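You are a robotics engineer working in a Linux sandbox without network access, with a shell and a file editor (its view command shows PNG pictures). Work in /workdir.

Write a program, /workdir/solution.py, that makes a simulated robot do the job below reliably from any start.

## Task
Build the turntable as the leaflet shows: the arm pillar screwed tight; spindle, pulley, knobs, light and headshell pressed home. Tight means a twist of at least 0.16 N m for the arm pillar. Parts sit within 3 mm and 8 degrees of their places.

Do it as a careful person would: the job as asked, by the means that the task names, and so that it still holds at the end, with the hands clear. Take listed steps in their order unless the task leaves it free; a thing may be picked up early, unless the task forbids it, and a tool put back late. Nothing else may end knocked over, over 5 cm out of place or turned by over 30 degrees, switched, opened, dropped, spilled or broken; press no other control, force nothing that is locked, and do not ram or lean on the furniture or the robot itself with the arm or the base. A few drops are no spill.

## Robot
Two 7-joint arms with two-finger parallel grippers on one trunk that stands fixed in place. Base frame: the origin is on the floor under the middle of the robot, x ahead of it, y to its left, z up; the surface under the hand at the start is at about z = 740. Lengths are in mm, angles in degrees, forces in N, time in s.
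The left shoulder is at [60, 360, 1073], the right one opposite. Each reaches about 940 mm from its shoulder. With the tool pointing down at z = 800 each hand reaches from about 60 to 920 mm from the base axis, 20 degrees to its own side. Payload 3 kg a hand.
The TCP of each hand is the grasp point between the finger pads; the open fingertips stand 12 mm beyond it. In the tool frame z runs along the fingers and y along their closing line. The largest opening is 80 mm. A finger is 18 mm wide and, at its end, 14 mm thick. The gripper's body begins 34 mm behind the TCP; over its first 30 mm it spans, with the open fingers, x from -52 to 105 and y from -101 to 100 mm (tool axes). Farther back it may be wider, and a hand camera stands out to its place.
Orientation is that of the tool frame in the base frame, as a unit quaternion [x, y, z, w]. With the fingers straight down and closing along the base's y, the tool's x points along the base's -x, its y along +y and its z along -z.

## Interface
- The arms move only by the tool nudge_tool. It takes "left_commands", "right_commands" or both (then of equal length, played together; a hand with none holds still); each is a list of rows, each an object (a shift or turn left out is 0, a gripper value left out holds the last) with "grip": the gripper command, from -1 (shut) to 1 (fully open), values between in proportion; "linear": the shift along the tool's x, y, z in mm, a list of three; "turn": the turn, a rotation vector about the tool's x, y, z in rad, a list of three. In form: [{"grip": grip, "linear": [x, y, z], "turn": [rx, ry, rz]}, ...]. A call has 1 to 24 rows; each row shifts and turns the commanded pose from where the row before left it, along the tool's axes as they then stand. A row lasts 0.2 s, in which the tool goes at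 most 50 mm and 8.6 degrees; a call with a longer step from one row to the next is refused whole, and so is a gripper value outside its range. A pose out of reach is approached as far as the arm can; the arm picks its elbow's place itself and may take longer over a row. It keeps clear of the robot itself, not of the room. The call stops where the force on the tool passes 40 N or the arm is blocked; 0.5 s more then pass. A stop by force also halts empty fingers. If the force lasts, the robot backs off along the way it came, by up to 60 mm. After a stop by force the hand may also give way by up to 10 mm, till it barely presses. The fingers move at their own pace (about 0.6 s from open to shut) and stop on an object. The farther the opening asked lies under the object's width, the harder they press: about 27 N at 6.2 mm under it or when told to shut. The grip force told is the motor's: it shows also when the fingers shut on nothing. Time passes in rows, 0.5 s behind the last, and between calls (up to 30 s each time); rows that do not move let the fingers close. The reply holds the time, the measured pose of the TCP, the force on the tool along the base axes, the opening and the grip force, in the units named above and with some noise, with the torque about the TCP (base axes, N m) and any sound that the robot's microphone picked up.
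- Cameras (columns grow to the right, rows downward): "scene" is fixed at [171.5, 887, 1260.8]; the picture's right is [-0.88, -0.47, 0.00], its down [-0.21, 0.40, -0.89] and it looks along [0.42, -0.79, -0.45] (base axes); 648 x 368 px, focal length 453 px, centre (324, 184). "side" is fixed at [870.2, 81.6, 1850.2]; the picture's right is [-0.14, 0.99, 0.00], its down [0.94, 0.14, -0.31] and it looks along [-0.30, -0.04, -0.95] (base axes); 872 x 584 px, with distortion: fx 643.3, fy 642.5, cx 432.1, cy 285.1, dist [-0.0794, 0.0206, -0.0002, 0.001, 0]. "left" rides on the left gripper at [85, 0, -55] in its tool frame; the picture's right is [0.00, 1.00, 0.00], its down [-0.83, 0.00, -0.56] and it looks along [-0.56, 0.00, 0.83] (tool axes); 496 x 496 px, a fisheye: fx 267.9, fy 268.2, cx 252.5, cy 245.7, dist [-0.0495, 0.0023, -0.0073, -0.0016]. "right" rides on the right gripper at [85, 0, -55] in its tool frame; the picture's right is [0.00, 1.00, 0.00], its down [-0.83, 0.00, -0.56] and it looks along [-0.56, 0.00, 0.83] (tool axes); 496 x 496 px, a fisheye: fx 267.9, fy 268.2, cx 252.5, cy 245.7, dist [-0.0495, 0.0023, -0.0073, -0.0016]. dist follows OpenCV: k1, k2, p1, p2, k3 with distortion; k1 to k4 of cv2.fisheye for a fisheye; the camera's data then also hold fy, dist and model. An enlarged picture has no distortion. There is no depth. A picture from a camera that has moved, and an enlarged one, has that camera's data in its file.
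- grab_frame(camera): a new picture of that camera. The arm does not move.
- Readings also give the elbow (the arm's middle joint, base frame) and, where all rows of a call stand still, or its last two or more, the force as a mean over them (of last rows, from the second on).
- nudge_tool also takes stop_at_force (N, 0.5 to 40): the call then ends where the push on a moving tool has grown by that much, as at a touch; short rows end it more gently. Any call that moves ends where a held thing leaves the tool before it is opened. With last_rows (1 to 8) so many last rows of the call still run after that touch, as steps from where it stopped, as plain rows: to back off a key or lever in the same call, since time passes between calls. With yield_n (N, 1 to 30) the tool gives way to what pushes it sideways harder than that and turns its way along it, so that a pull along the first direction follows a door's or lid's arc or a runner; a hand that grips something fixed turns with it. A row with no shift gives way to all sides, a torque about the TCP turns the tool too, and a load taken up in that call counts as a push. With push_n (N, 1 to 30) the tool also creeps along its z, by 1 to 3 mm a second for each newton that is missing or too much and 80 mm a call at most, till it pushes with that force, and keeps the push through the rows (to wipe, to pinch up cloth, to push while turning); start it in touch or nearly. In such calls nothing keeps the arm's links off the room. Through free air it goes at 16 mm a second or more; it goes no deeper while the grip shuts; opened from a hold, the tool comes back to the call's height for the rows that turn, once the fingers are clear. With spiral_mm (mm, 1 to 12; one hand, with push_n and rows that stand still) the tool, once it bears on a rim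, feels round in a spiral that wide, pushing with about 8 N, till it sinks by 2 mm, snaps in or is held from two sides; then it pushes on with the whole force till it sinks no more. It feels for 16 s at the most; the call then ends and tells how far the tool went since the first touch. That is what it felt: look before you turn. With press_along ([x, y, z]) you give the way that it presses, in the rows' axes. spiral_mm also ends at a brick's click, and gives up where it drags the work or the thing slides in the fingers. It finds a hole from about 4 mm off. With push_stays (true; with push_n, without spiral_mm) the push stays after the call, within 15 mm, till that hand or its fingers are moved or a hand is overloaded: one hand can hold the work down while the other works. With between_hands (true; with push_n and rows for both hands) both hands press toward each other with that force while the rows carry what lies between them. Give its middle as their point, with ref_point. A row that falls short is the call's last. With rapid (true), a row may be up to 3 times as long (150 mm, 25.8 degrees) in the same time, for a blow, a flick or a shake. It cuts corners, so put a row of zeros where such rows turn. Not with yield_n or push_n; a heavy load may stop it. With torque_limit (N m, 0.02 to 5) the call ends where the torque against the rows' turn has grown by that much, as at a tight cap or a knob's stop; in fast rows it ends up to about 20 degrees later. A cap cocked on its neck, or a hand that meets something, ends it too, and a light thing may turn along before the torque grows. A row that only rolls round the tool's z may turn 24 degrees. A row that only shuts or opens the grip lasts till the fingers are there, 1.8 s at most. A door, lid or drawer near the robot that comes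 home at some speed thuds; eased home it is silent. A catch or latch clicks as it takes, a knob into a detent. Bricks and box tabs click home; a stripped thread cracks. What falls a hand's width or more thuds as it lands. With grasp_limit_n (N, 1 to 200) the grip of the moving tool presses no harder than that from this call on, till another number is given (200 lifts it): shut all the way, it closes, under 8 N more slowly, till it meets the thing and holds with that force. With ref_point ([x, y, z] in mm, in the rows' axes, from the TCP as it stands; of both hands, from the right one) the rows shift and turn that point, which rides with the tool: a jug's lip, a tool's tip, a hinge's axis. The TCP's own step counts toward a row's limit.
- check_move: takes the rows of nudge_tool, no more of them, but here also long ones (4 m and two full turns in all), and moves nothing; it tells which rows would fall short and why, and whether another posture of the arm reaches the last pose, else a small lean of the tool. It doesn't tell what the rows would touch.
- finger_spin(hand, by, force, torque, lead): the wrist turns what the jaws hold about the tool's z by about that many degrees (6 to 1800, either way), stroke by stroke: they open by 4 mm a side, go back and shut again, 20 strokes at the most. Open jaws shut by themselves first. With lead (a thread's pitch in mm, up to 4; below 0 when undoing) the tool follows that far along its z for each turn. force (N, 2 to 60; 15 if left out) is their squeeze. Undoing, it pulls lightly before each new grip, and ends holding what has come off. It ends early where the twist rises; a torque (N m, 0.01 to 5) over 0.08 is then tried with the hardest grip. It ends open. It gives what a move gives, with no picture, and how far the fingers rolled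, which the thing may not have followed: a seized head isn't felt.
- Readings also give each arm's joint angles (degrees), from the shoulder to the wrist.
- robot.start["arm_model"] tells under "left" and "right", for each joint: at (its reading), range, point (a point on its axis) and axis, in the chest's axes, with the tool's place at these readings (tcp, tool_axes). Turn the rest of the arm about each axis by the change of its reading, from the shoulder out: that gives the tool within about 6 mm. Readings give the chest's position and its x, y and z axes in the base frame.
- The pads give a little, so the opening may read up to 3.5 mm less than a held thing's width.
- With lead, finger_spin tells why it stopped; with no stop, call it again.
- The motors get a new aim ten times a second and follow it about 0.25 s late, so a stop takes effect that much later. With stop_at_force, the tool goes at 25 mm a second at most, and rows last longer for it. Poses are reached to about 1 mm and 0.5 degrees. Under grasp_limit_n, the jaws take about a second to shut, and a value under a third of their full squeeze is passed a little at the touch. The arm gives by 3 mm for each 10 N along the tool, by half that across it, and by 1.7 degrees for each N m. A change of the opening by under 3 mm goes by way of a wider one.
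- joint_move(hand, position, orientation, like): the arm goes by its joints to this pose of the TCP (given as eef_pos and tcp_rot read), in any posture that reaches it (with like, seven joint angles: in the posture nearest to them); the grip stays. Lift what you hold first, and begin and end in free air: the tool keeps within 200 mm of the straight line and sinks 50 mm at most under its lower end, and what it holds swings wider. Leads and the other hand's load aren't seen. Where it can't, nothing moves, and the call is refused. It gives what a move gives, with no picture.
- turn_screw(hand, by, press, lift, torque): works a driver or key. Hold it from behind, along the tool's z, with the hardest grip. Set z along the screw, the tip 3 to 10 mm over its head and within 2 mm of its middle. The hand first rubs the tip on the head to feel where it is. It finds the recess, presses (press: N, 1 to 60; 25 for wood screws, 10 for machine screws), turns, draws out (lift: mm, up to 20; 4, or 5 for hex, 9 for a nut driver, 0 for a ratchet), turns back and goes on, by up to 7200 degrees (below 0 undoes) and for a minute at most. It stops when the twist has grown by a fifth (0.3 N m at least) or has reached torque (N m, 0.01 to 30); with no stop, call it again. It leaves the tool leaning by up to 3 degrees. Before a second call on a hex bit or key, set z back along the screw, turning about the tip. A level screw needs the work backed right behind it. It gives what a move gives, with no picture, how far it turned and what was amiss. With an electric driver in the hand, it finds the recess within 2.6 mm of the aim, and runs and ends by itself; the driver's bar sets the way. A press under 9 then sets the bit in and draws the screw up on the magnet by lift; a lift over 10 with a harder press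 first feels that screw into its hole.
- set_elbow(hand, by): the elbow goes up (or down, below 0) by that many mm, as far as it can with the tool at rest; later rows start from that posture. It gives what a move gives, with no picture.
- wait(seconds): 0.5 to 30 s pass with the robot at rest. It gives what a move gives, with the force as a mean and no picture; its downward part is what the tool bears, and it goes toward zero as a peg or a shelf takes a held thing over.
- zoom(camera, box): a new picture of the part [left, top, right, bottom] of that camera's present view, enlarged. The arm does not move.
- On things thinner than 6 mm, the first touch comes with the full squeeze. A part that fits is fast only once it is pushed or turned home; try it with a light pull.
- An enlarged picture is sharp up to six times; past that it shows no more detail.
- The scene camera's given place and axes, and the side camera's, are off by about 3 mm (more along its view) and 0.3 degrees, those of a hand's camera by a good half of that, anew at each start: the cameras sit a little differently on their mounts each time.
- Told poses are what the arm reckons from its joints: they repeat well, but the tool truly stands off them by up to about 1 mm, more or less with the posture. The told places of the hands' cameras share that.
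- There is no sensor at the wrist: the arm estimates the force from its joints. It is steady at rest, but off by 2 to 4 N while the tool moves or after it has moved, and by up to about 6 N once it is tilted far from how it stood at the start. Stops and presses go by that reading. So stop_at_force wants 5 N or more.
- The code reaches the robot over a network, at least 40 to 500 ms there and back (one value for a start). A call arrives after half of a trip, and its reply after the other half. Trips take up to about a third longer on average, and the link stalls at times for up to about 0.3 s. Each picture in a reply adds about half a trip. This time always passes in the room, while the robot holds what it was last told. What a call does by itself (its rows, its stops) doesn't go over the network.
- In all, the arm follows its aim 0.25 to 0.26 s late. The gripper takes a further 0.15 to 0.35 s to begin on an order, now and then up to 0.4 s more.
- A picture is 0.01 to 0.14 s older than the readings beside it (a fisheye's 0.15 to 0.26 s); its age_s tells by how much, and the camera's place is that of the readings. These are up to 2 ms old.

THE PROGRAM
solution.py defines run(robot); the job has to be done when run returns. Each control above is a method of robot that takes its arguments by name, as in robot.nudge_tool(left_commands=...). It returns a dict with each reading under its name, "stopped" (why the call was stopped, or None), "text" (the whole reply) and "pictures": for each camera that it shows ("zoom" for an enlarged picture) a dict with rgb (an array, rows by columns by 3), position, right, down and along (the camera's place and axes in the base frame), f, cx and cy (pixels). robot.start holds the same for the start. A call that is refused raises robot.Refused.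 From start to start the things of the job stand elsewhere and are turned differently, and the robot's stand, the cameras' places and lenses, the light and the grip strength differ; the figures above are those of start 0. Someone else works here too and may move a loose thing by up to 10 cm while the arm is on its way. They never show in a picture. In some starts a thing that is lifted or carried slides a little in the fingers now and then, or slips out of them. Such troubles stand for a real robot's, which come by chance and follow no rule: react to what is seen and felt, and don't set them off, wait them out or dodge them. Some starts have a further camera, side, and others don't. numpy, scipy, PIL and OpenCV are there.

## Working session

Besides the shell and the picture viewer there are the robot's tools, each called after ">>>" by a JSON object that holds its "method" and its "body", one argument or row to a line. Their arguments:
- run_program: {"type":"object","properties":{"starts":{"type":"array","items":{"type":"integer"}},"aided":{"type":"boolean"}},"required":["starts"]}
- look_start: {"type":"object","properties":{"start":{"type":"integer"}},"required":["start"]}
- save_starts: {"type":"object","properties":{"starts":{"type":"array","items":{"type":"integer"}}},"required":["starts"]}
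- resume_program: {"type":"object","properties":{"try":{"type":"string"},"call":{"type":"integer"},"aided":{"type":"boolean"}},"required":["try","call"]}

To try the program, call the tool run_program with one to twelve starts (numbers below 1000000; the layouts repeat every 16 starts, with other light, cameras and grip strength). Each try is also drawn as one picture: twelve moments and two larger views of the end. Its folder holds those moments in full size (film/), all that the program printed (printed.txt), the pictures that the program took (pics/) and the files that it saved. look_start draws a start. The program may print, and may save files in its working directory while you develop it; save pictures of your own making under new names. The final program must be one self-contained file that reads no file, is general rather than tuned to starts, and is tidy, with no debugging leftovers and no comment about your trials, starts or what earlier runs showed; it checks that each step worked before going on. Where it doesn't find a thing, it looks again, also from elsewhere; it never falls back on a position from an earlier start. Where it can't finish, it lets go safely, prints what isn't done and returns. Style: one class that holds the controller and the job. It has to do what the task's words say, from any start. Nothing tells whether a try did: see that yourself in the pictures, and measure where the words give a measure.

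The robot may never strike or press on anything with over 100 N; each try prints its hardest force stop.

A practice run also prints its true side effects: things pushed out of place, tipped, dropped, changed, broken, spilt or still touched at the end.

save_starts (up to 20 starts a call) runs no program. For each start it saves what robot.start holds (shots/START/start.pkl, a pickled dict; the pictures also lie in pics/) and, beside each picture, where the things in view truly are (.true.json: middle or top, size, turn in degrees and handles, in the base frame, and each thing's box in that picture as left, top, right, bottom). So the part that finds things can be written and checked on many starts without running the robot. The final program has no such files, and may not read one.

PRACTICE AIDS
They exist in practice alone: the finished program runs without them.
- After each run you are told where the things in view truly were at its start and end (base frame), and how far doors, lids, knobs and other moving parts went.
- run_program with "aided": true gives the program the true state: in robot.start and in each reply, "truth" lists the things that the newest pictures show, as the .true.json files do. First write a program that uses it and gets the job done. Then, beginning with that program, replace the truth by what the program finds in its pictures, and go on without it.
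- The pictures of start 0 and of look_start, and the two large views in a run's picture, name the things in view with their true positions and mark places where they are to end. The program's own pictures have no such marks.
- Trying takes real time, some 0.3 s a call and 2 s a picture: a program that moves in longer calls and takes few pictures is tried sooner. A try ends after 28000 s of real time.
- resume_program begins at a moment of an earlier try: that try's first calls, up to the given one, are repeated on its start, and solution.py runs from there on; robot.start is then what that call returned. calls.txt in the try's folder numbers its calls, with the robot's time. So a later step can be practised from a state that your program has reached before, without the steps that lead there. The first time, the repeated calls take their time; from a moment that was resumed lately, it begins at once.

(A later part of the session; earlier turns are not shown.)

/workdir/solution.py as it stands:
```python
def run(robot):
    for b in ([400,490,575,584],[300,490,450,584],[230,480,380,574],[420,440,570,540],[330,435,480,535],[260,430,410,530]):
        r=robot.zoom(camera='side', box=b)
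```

View /workdir/pics/leaf.png

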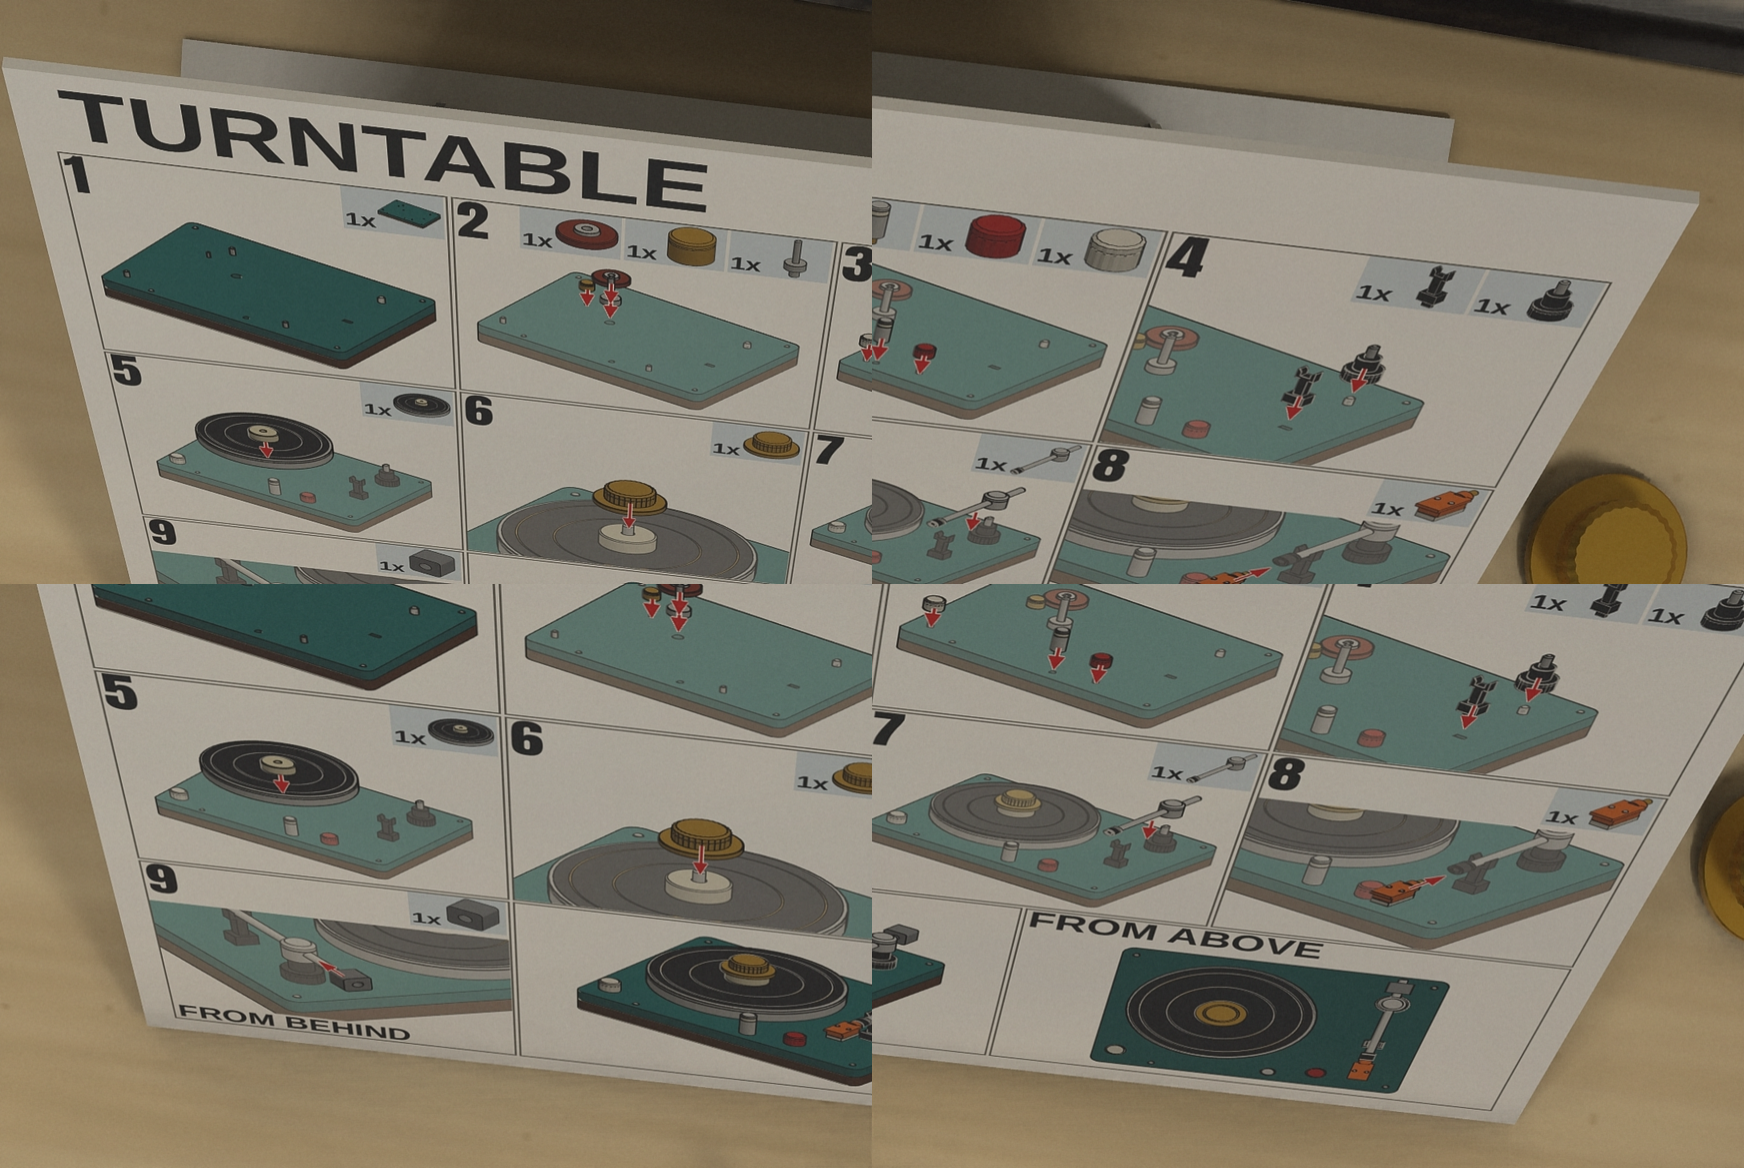

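View /workdir/pics/ov0.png

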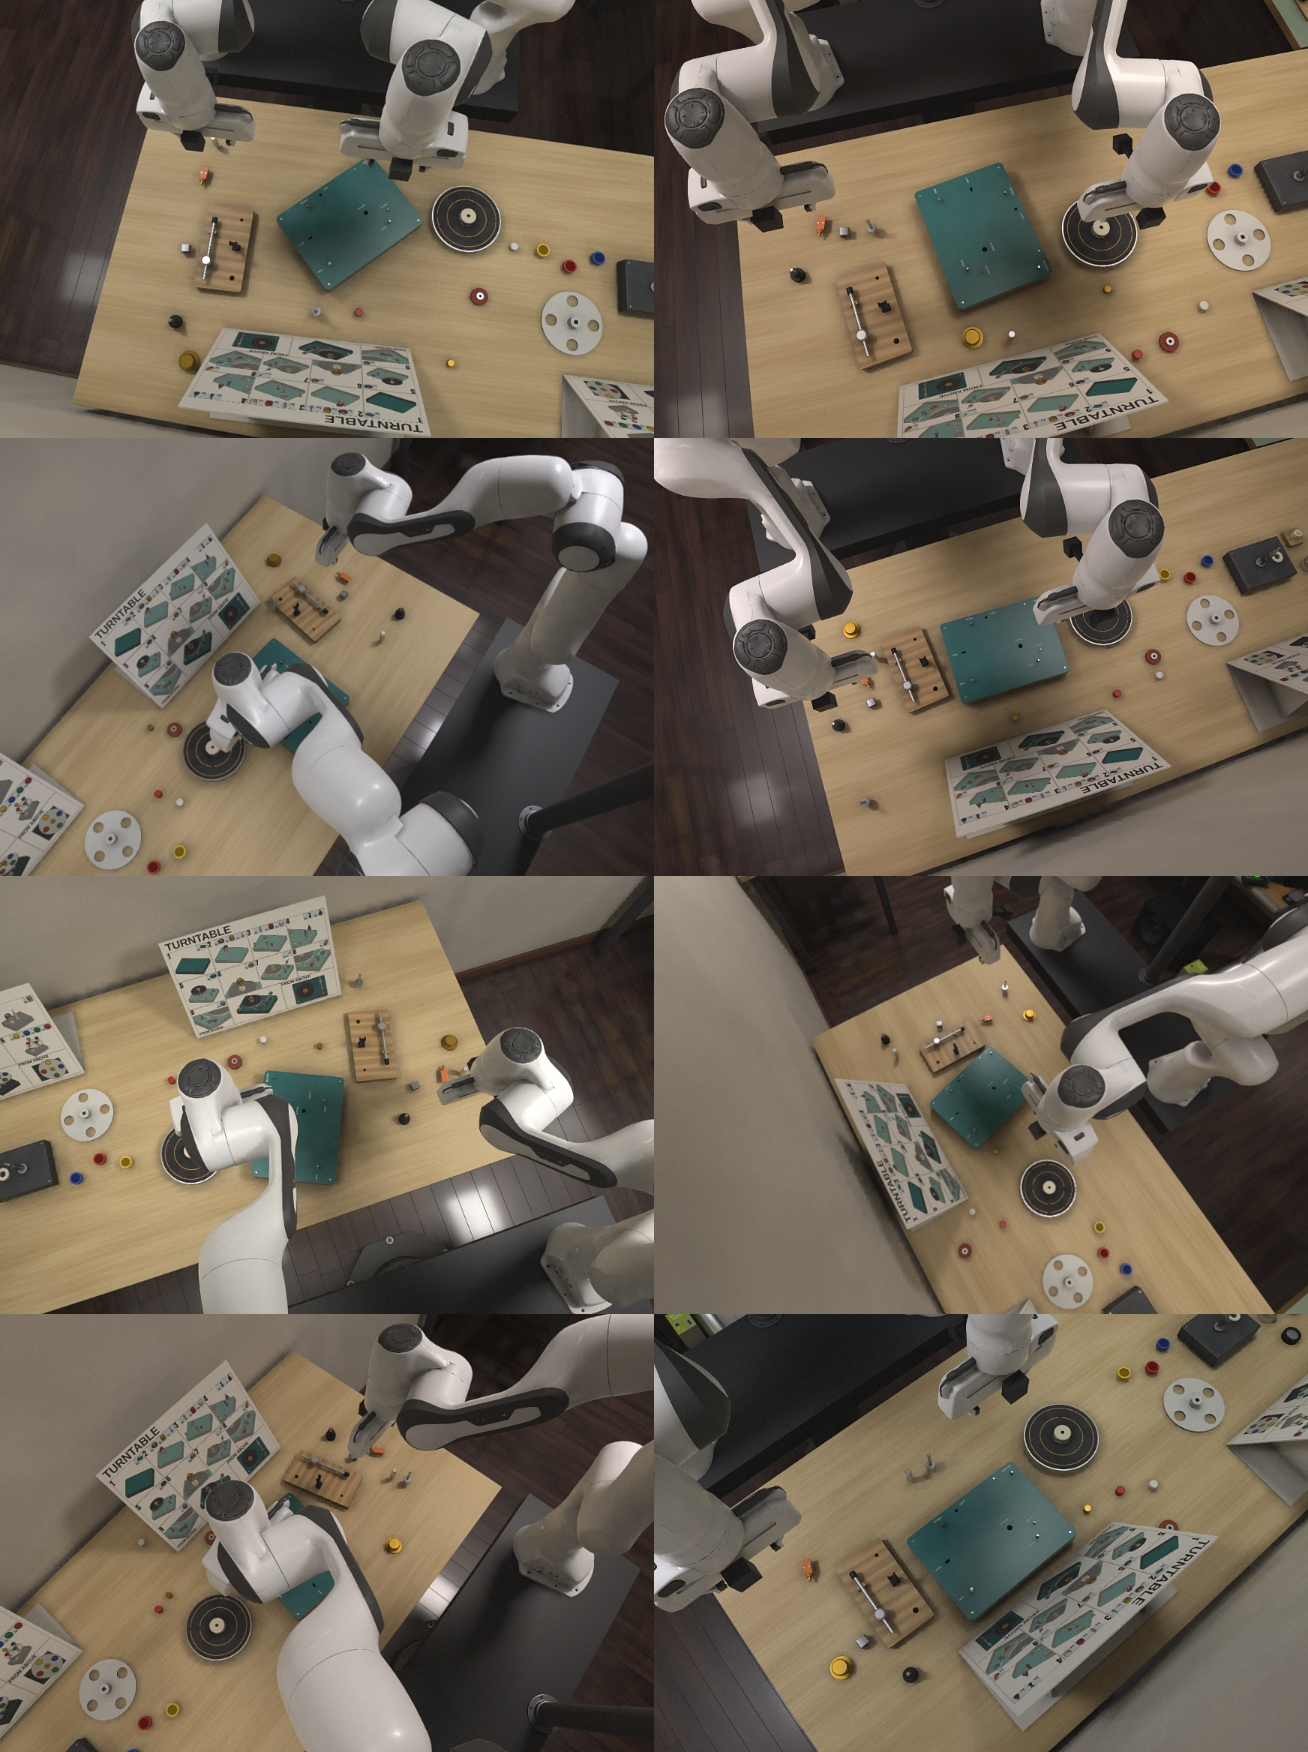

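View /workdir/pics/ov8.png

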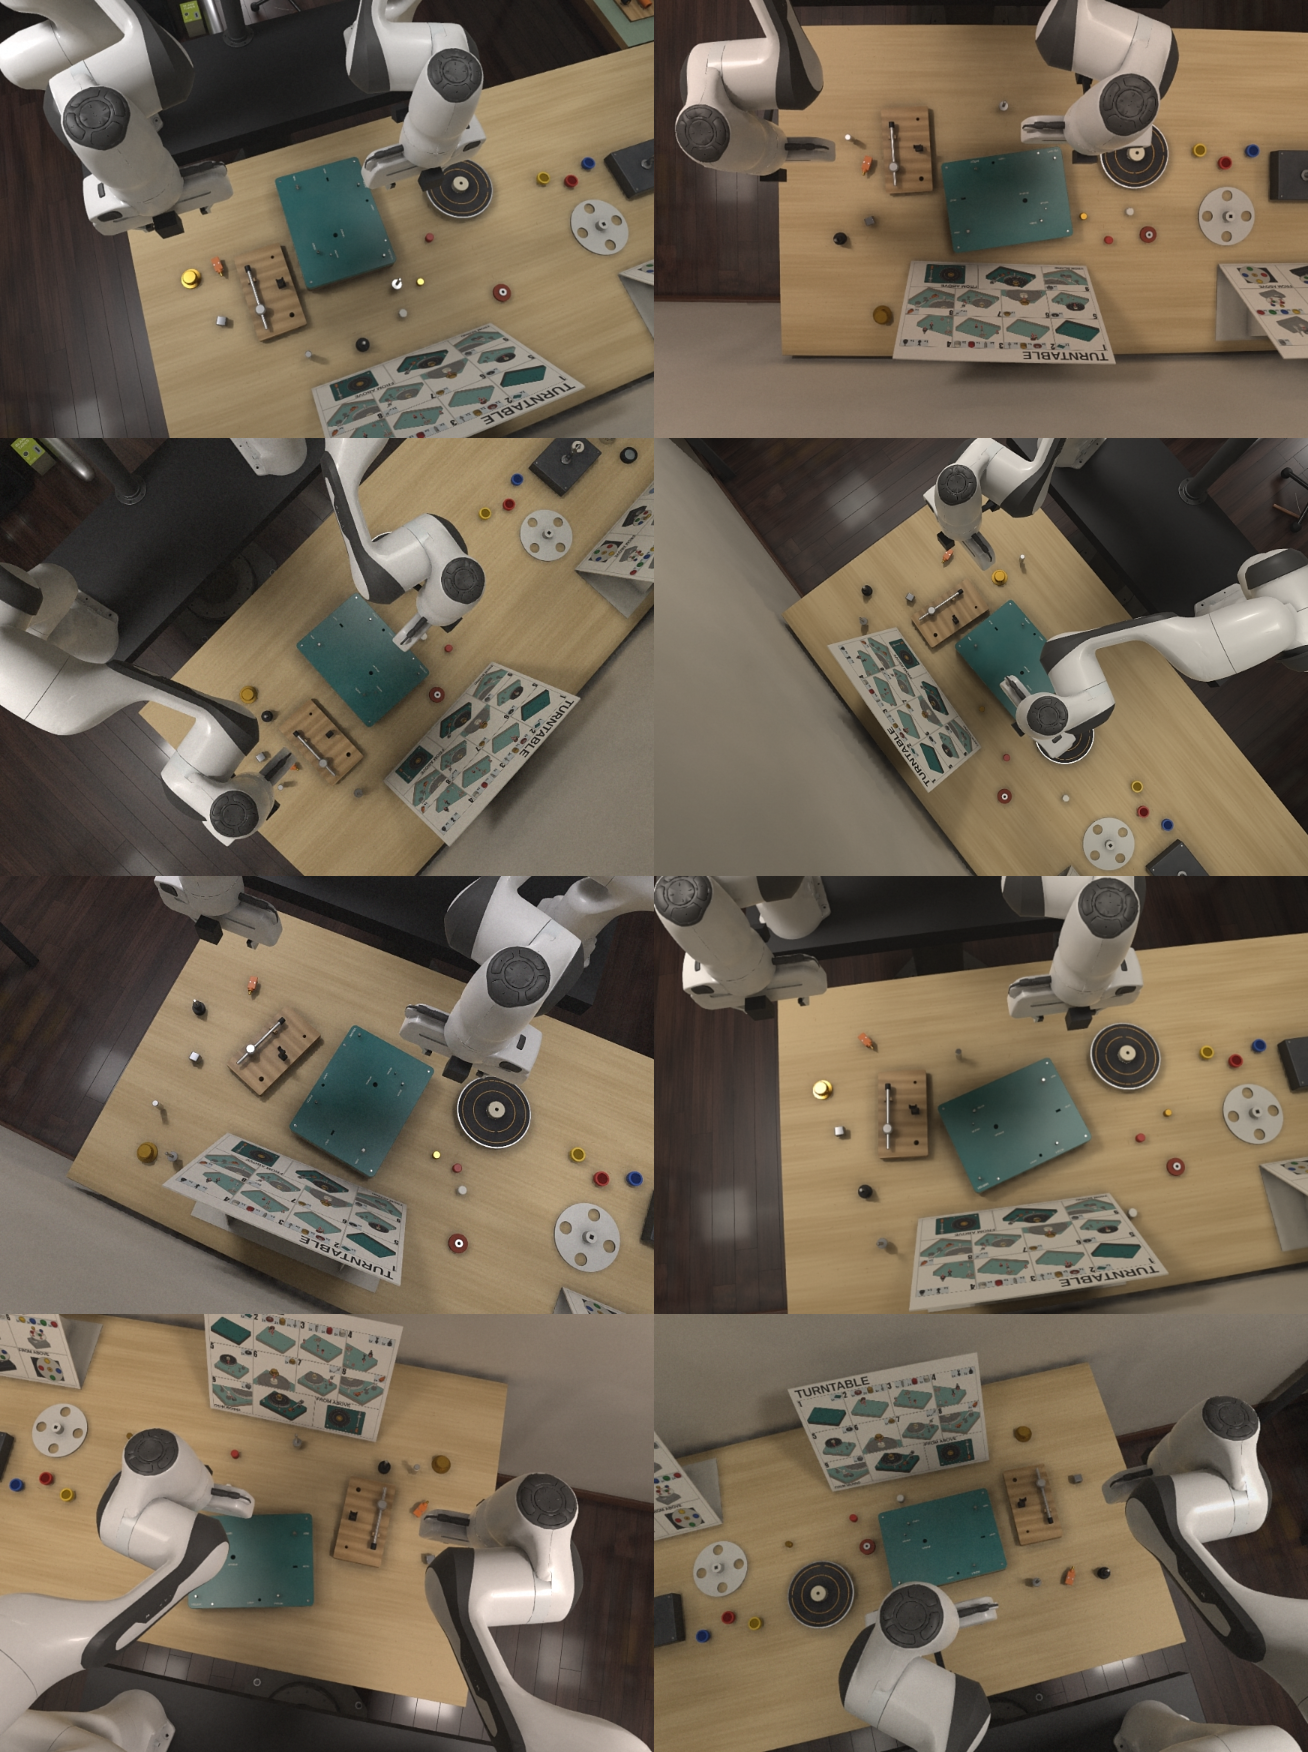

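```bash
cd /workdir; cat > /tmp/tr.py <<'E'
import json,glob,pickle,numpy as np
T={}
for s in range(16):
    t={}
    for f in glob.glob(f'shots/{s}/pics/*.true.json'):
        for th in json.load(open(f))['things']: t[th['name']]=th
    T[s]=t
pickle.dump(T,open('truth16.pkl','wb'))
names=sorted({n for t in T.values() for n in t})
for n in names:
    print(n, {tuple(T[s][n]['size'])+(T[s][n]['tilt'],)+tuple(T[s][n]['foot_top_z']) for s in T if n in T[s]})
    print('   ',' '.join(f"{s}:({T[s][n]['centre'][0]:.0f},{T[s][n]['centre'][1]:.0f},{T[s][n]['yaw']:.0f})" for s in T if n in T[s]))
for s in range(16):
    d=pickle.load(open(f'shots/{s}/start.pkl','rb'))
    print(s,[(k,v['rgb'].shape[:2],v['f'],v.get('model')) for k,v in d['pictures'].items() if k in ('left','right')], d['left_tcp_rot'])
E
python3 /tmp/tr.py
```

```text
arm pillar {(30.0, 30.0, 52.0, 0, 740.0, 792.0)}
    0:(822,-265,-86) 1:(547,-432,-127) 2:(430,-319,38) 3:(644,-383,-12) 4:(517,-69,-25) 5:(805,-262,107) 6:(723,-274,16) 7:(762,-238,19) 8:(763,34,-5) 9:(747,-308,-72) 10:(536,-183,116) 11:(793,-355,-172) 12:(560,-368,-78) 13:(798,-223,68) 14:(748,-85,79) 15:(447,-360,-145)
arm rest {(18.0, 14.0, 66.0, 0, 748.0, 814.0)}
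    0:(636,-158,-88) 1:(666,-256,-84) 2:(677,-145,-101) 3:(565,-132,-85) 4:(743,-29,-102) 5:(620,-90,-90) 6:(639,-117,-76) 7:(601,-151,-93) 8:(583,-92,-89) 9:(536,-117,-87) 10:(683,-106,-93) 11:(646,-122,-93) 12:(594,-131,-109) 13:(637,-94,-95) 14:(608,-32,-91) 15:(664,-206,-92)
counterweight {(22.0, 22.0, 18.0, 90, 740.0, 762.0)}
    0:(653,-279,-81) 1:(475,-318,-99) 2:(602,-280,-94) 3:(617,-289,-84) 4:(592,-127,-83) 5:(617,-217,-115) 6:(625,-255,-126) 7:(654,-272,-89) 8:(616,-241,-115) 9:(705,-235,-68) 10:(597,-267,-102) 11:(706,-259,-67) 12:(674,-317,-91) 13:(657,-269,-88) 14:(547,-227,-73) 15:(699,-368,-89)
headshell {(18.0, 21.0, 47.0, 90, 740.0, 761.0)}
    0:(468,-278,-92) 1:(449,-368,-107) 2:(636,-332,-88) 3:(556,-290,-70) 4:(599,-214,-106) 5:(466,-151,-108) 6:(584,-315,-58) 7:(467,-276,-114) 8:(495,-218,-82) 9:(575,-244,-108) 10:(666,-231,-76) 11:(549,-291,-70) 12:(459,-277,-78) 13:(450,-192,-54) 14:(664,-189,-121) 15:(462,-277,-122)
idler wheel {(39.0, 39.0, 15.0, 0, 740.0, 755.0)}
    0:(664,411,103) 1:(867,294,41) 2:(750,322,-86) 3:(734,431,2) 4:(811,311,-5) 5:(904,460,38) 6:(768,182,-32) 7:(869,360,89) 8:(760,374,33) 9:(739,432,-176) 10:(815,157,-28) 11:(840,348,-115) 12:(816,376,94) 13:(839,466,123) 14:(693,410,117) 15:(658,197,-150)
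leaflet {(420.0, 193.0, 265.0, 0, 740.0, 1005.0)}
    3:(909,48,-92) 6:(909,60,-90) 7:(879,71,-90) 8:(909,110,-90) 9:(904,68,-92) 10:(959,110,-90) 11:(895,-11,-92) 12:(888,41,-88) 14:(911,153,-92)
motor pulley {(16.0, 16.0, 15.0, 0, 740.0, 755.0)}
    0:(821,356,66) 1:(731,204,-14) 2:(807,355,46) 3:(765,38,16) 4:(780,78,-19) 5:(680,259,50) 6:(744,368,56) 7:(727,256,-129) 8:(676,206,-154) 9:(694,272,-24) 10:(600,495,168) 11:(741,119,-3) 12:(660,267,-83) 13:(715,476,-167) 14:(710,543,74) 15:(713,393,-125)
pitch knob {(19.0, 19.0, 18.0, 0, 740.0, 758.0)}
    0:(739,141,-165) 1:(875,220,-6) 2:(672,478,82) 3:(793,302,26) 4:(814,487,108) 5:(771,452,-42) 6:(737,411,-82) 7:(741,340,21) 8:(585,269,124) 9:(751,334,66) 10:(756,266,56) 11:(770,268,-174) 12:(669,319,30) 13:(764,400,179) 14:(712,275,132) 15:(739,218,112)
platter {(165.0, 165.0, 40.0, 0, 740.0, 780.0)}
    0:(484,367,1) 1:(604,226,93) 2:(624,304,175) 3:(587,341,-85) 4:(606,481,-96) 5:(602,433,-116) 6:(585,341,70) 7:(568,324,-75) 8:(490,388,-90) 9:(545,392,-117) 10:(499,334,63) 11:(603,315,-90) 12:(520,350,-121) 13:(569,405,84) 14:(562,475,176) 15:(566,330,-90)
record weight {(44.0, 44.0, 22.0, 0, 740.0, 762.0)}
    0:(902,-217,-22) 1:(762,-97,49) 2:(849,-265,-128) 3:(411,-289,-94) 4:(680,-265,58) 5:(325,-90,-121) 6:(375,-113,-83) 7:(667,-334,80) 8:(498,-286,-140) 9:(932,-210,-51) 10:(462,-176,-88) 11:(465,-148,44) 12:(911,-316,108) 13:(551,-306,71) 14:(784,-220,131) 15:(861,-268,-86)
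spindle {(22.0, 22.0, 72.0, 0, 740.0, 812.0), (22.0, 22.0, 72.0, 3, 743.0, 816.0)}
    0:(753,46,-27) 1:(484,-257,-20) 2:(748,-127,179) 3:(842,-365,132) 4:(921,-85,-146) 5:(346,-222,94) 6:(459,-289,-174) 7:(443,59,102) 8:(666,150,-25) 9:(436,80,74) 10:(836,-163,-132) 11:(853,-283,131) 12:(896,-252,-46) 13:(911,-193,175) 14:(764,131,-136) 15:(465,-190,75)
stylus light {(14.0, 14.0, 51.0, 0, 740.0, 791.0)}
    0:(377,-266,149) 1:(780,-21,-87) 2:(431,-219,65) 3:(508,-247,0) 4:(585,-262,65) 5:(797,-188,31) 6:(498,-277,116) 7:(436,7,-45) 8:(747,-83,110) 9:(512,-278,2) 10:(684,-283,-50) 11:(385,-148,-154) 12:(809,-334,-80) 13:(517,19,-123) 14:(750,-157,120) 15:(407,-37,40)
tonearm {(24.0, 26.0, 149.0, 90, 760.0, 786.0)}
    0:(648,-218,-88) 1:(682,-315,-84) 2:(674,-206,-101) 3:(579,-191,-85) 4:(740,-89,-102) 5:(629,-150,-90) 6:(663,-173,-76) 7:(608,-212,-93) 8:(594,-152,-89) 9:(549,-176,-87) 10:(689,-166,-93) 11:(652,-183,-93) 12:(583,-190,-109) 13:(642,-154,-95) 14:(617,-93,-91) 15:(672,-266,-92)
turntable parts holder {(110.0, 200.0, 35.0, 0, 740.0, 775.0)}
    0:(638,-188,-88) 1:(669,-286,-84) 2:(671,-175,-101) 3:(567,-162,-85) 4:(737,-58,-102) 5:(620,-120,-90) 6:(647,-146,-76) 7:(599,-181,-93) 8:(584,-122,-89) 9:(537,-147,-87) 10:(681,-136,-93) 11:(644,-152,-93) 12:(584,-159,-109) 13:(635,-124,-95) 14:(608,-62,-91) 15:(663,-236,-92)
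turntable plinth {(280.0, 210.0, 58.0, 0, 740.0, 798.0)}
    0:(535,93,-46) 1:(554,-28,-172) 2:(552,80,174) 3:(595,68,-92) 4:(580,200,156) 5:(624,91,16) 6:(561,80,171) 7:(655,53,-90) 8:(478,66,178) 9:(655,87,-82) 10:(614,89,175) 11:(586,69,-88) 12:(615,72,-7) 13:(696,119,107) 14:(464,175,-78) 15:(620,10,-90)
volume knob {(19.0, 19.0, 18.0, 0, 740.0, 758.0)}
    0:(535,486,21) 1:(815,390,-146) 2:(612,462,26) 3:(785,423,45) 4:(845,218,-75) 5:(831,376,-35) 6:(907,315,79) 7:(777,405,-167) 8:(728,141,-43) 9:(683,384,161) 10:(687,244,108) 11:(711,456,-109) 12:(710,345,89) 13:(923,345,172) 14:(626,271,44) 15:(760,89,-148)
yellow filter {(32.0, 32.0, 17.0, 0, 740.0, 757.0)}
    1:(535,455,-90) 2:(535,555,-90) 4:(635,655,-90) 5:(535,605,-90)
0 [('right', (496, 496), 267.9, 'fisheye'), ('left', (496, 496), 267.9, 'fisheye')] [0.0, 1.0, 0.0, 0.001]
1 [('right', (496, 496), 267.9, 'fisheye'), ('left', (496, 496), 267.9, 'fisheye')] [-0.001, 1.0, 0.0, 0.0]
2 [('right', (496, 496), 267.9, 'fisheye'), ('left', (496, 496), 267.9, 'fisheye')] [-0.001, 1.0, 0.001, -0.001]
3 [('right', (496, 496), 267.9, 'fisheye'), ('left', (496, 496), 267.9, 'fisheye')] [0.0, 1.0, 0.0, 0.0]
4 [('right', (496, 496), 267.9, 'fisheye'), ('left', (496, 496), 267.9, 'fisheye')] [0.001, 1.0, 0.0, -0.001]
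5 [('right', (496, 496), 267.9, 'fisheye'), ('left', (496, 496), 267.9, 'fisheye')] [0.001, 1.0, 0.0, -0.001]
6 [('right', (496, 496), 267.9, 'fisheye'), ('left', (496, 496), 267.9, 'fisheye')] [-0.001, 1.0, 0.0, 0.0]
7 [('right', (496, 496), 267.9, 'fisheye'), ('left', (496, 496), 267.9, 'fisheye')] [0.0, 1.0, 0.0, 0.0]
8 [('right', (496, 496), 267.9, 'fisheye'), ('left', (496, 496), 267.9, 'fisheye')] [-0.001, 1.0, 0.0, 0.0]
9 [('right', (496, 496), 267.9, 'fisheye'), ('left', (496, 496), 267.9, 'fisheye')] [0.0, 1.0, 0.0, 0.0]
10 [('right', (496, 496), 267.9, 'fisheye'), ('left', (496, 496), 267.9, 'fisheye')] [-0.001, 1.0, 0.0, 0.0]
11 [('right', (496, 496), 267.9, 'fisheye'), ('left', (496, 496), 267.9, 'fisheye')] [0.0, 1.0, 0.0, 0.0]
12 [('right', (496, 496), 267.9, 'fisheye'), ('left', (496, 496), 267.9, 'fisheye')] [0.0, 1.0, 0.0, 0.0]
13 [('right', (496, 496), 267.9, 'fisheye'), ('left', (496, 496), 267.9, 'fisheye')] [-0.002, 1.0, 0.0, -0.001]
14 [('right', (496, 496), 267.9, 'fisheye'), ('left', (496, 496), 267.9, 'fisheye')] [0.0, 1.0, 0.0, 0.0]
15 [('right', (496, 496), 267.9, 'fisheye'), ('left', (496, 496), 267.9, 'fisheye')] [0.0, 1.0, 0.001, 0.0]
```

```bash
mkdir -p /workdir/dev; cd /workdir; cat > dev/base.py <<'E'
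import math, time, pickle
import numpy as np, cv2
from scipy.spatial.transform import Rotation as Rot
CAM=np.array([85.,0,-55]); ALONG=np.array([-.5625,0,.8268])
def down(yaw, tilt=0):
    """fingers down; yaw = direction (deg) in which the camera looks; tilt: pitch of fingers toward that direction"""
    return Rot.from_euler('z',yaw,degrees=True).as_matrix()@Rot.from_euler('y',-tilt,degrees=True).as_matrix()@np.diag([-1.,1,-1])
class Dev:
    def __init__(s,robot):
        s.r=robot; s.last=robot.start; s.n=0; s.t0=time.time()
        s.truth={t['name']:t for t in robot.start.get('truth',[])}
    def call(s,name,**k):
        r=getattr(s.r,name)(**k); s.n+=1
        if 'left_eef_pos' in r: s.last=r
        if r.get('stopped'): print('  stopped',name,r['stopped'])
        for t in r.get('truth',[]) or []: s.truth[t['name']]=t
        return r
    def pose(s,h):
        return np.array(s.last[h+'_eef_pos'],float), Rot.from_quat(s.last[h+'_tcp_rot']).as_matrix()
    def rows(s,h,p,R,step=45,ang=8):
        p0,R0=s.pose(h); rv=Rot.from_matrix(R0.T@R).as_rotvec()
        n=max(1,math.ceil(np.linalg.norm(p-p0)/step),math.ceil(np.degrees(np.linalg.norm(rv))/ang))
        out=[]
        for i in range(n):
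            Ri=R0@Rot.from_rotvec(rv*i/n).as_matrix()
            out.append({'linear':list(map(float,Ri.T@(p-p0)/n)),'turn':list(map(float,rv/n))})
        return out
    def move(s,h,p,R=None,grip=None,step=45,**k):
        p=np.array(p,float)
        if R is None: R=s.pose(h)[1]
        rows=s.rows(h,p,R,step)
        if grip is not None: rows[0]['grip']=grip
        for i in range(0,len(rows),24):
            r=s.call('nudge_tool',**{h+'_commands':rows[i:i+24]},**k)
        q,Q=s.pose(h)
        print(f'{s.n} move',h,np.round(p,1),'err',np.round(q-p,1),round(np.degrees(Rot.from_matrix(Q.T@R).magnitude()),2),'F',s.last[h+'_ft_force'],'w',s.last[h+'_grip_width'],s.last[h+'_joint angles'])
        return r
    def view(s,h,tgt,yaw,dist,tilt=0):
        R=down(yaw,tilt); p=np.array(tgt,float)-R@(ALONG*dist+CAM)
        return p,R
    def zoom(s,h,half=60,c=(252.5,245.7)):
        return s.call('zoom',camera=h,box=[int(c[0]-half),int(c[1]-half),int(c[0]+half),int(c[1]+half)])
E
cat > dev/t1.py <<'E'
def run(robot):
    d=Dev(robot)
    r=d.move('right',d.pose('right')[0]+[0,0,-20])
    print(r['text'], r['pictures'].keys())
    d.move('left',[400,450,1100],down(0))
    for n,dist,half in (('headshell',170,50),('stylus light',170,60),('counterweight',170,42),('arm rest',170,60),('tonearm',200,110),('arm pillar',170,60),('spindle',180,70)):
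        c=d.truth[n]['centre']
        for yaw,tilt in ((0,0),(70,15),(-60,15)):
            p,R=d.view('right',c,yaw,dist,tilt)
            p0,_=d.pose('right')
            d.move('right',[p0[0],p0[1],930])
            d.move('right',[p[0],p[1],930],R)
            d.move('right',p,R)
            t=time.time()
            r=d.zoom('right',half)
            print(n,yaw,tilt,r['text'],time.time()-t)
E
cat dev/base.py dev/t1.py > solution.py
```

```text
(no output)
```

>>> {"method": "run_program", "body": {
  "starts": [0],
  "aided": true
}}

```text
start 0: the program ran to its end; ended at 125 s after 86 calls; force stops 0; side effects: none; picture: runs/004_start0/film.png
truly, at the start (base frame, mm): turntable plinth middle [535.0, 93.0, 769.0], turned -46.0 degrees; idler wheel middle [664.0, 411.0, 747.0], turned 103.0 degrees; platter middle [484.0, 367.0, 760.0], turned 1.0 degrees; record weight middle [902.0, -217.0, 751.0], turned -22.0 degrees; arm rest middle [636.0, -158.0, 781.0], turned -88.0 degrees; tonearm middle [648.0, -218.0, 773.0], turned -88.0 degrees; counterweight middle [653.0, -279.0, 751.0], turned -81.0 degrees; spindle middle [753.0, 46.0, 776.0], turned -27.0 degrees; motor pulley middle [821.0, 356.0, 748.0], turned 66.0 degrees; arm pillar middle [822.0, -265.0, 766.0], turned -86.0 degrees; headshell middle [468.0, -278.0, 750.0], turned -92.0 degrees; stylus light middle [377.0, -266.0, 765.0], turned 149.0 degrees; volume knob middle [535.0, 486.0, 749.0], turned 21.0 degrees; pitch knob middle [739.0, 141.0, 749.0], turned -165.0 degrees; turntable parts holder middle [638.0, -188.0, 757.0], turned -88.0 degrees
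truly, at the end (base frame, mm): turntable plinth middle [535.0, 93.0, 769.0], turned -46.0 degrees; idler wheel middle [664.0, 411.0, 747.0], turned 103.0 degrees; platter middle [484.0, 367.0, 760.0], turned 1.0 degrees; record weight middle [902.0, -217.0, 751.0], turned -22.0 degrees; arm rest middle [636.0, -158.0, 781.0], turned -88.0 degrees; tonearm middle [648.0, -218.0, 773.0], turned -88.0 degrees; counterweight middle [653.0, -279.0, 751.0], turned -81.0 degrees; spindle middle [753.0, 46.0, 776.0], turned -27.0 degrees; motor pulley middle [821.0, 356.0, 748.0], turned 66.0 degrees; arm pillar middle [822.0, -265.0, 766.0], turned -86.0 degrees; headshell middle [468.0, -278.0, 750.0], turned -92.0 degrees; stylus light middle [377.0, -266.0, 765.0], turned 149.0 degrees; volume knob middle [535.0, 486.0, 749.0], turned 21.0 degrees; pitch knob middle [739.0, 141.0, 749.0], turned -165.0 degrees; leaflet middle [906.0, 58.0, 873.0], turned -88.0 degrees; turntable parts holder middle [638.0, -188.0, 757.0], turned -88.0 degrees
imes; it has an f, cx and cy of its own 1.318852424621582
67 move right [ 811.6 -265.   930. ] err [ 0.2  0.2 -0.9] 0.0 F [0.2, 0.7, 0.1] w 79.9 [155.2, -61.6, -123.8, 66.4, -49.8, 74.9, 27.6]
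68 move right [ 810.9 -295.5  930. ] err [-0.1  0.1  1. ] 0.45 F [-1.1, 1.1, 0.5] w 79.9 [139.2, -69.5, -108.9, 75.5, -53.9, 67.2, -44.9]
69 move right [ 810.9 -295.5  845.9] err [-0.3 -0.4 -0.4] 0.24 F [-0.4, 0.7, 0.7] w 79.9 [141.1, -74.2, -115.0, 75.8, -56.5, 59.9, -45.1]
arm pillar 70 15 3.98 times; it has an f, cx and cy of its own 1.329712152481079
71 move right [ 810.6 -295.9  930. ] err [-0.2  0.4  0.3] 0.11 F [-0.1, 0.0, 0.7] w 79.9 [139.5, -68.5, -110.1, 75.8, -53.0, 66.4, -44.9]
72 move right [ 805.8 -236.9  930. ] err [ 0.5  0.3 -0.3] 0.37 F [1.1, 0.7, 0.0] w 79.9 [160.0, -56.3, -128.9, 73.0, -59.2, 71.5, 97.8]
73 move right [ 805.8 -236.9  845.9] err [-0.3 -0.9 -0.7] 0.46 F [1.3, 1.0, 0.2] w 79.9 [159.7, -64.5, -129.0, 72.9, -66.6, 67.6, 100.6]
arm pillar -60 15 3.98 times; it has an f, cx and cy of its own 1.3307299613952637
75 move right [ 805.5 -237.8  930. ] err [0.1 0.8 0.5] 0.23 F [0.8, 0.7, 0.7] w 79.9 [158.0, -58.5, -124.4, 72.6, -63.0, 74.0, 97.8]
76 move right [736.8  46.  930. ] err [  30.  -122.6    0.6] 26.52 F [-0.2, 2.3, 0.6] w 79.9 [163.7, -82.5, -91.1, 66.3, -89.2, 92.5, 75.5]
77 move right [736.8  46.  869.8] err [  29.9 -122.3   59.8] 26.75 F [-0.5, 1.3, 0.1] w 79.9 [163.7, -83.8, -89.4, 66.4, -91.2, 93.5, 75.7]
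spindle 0 0 3.35 times; it has an f, cx and cy of its own 1.6507930755615234
79 move right [766.6 -76.3 930. ] err [ 0.   0.  -0.3] 0.11 F [-0.4, 0.7, -0.5] w 79.9 [163.7, -83.8, -89.4, 66.4, -91.2, 93.5, 75.7]
80 move right [739.3   8.4 930. ] err [-0.9  0.1  0.3] 0.51 F [-0.8, -1.2, 0.9] w 79.9 [161.7, -85.9, -90.1, 73.6, -81.7, 76.4, -15.5]
81 move right [739.3   8.4 862.4] err [ 1.  -0.4  1.1] 0.22 F [-1.9, 0.2, 2.1] w 79.9 [162.4, -86.7, -98.2, 73.4, -80.5, 68.8, -15.9]
spindle 70 15 3.35 times; it has an f, cx and cy of its own 1.390815019607544
83 move right [740.3   8.  930. ] err [-0.9  0.2 -0.8] 0.0 F [-0.3, 0.9, -0.3] w 79.9 [162.0, -82.0, -94.9, 73.6, -77.0, 73.3, -15.8]
84 move right [733.   80.6 930. ] err [  5.4 -56.1  -0.6] 99.21 F [0.1, 0.8, 1.5] w 79.9 [163.8, -86.2, -89.6, 75.1, -91.8, 77.5, 20.3]
85 move right [733.   80.6 862.4] err [  5.1 -55.8  66.4] 98.22 F [0.1, 1.6, 1.4] w 79.9 [163.8, -86.1, -89.8, 75.2, -91.9, 77.4, 21.3]
spindle -60 15 3.35 times; it has an f, cx and cy of its own 1.228363275527954
```

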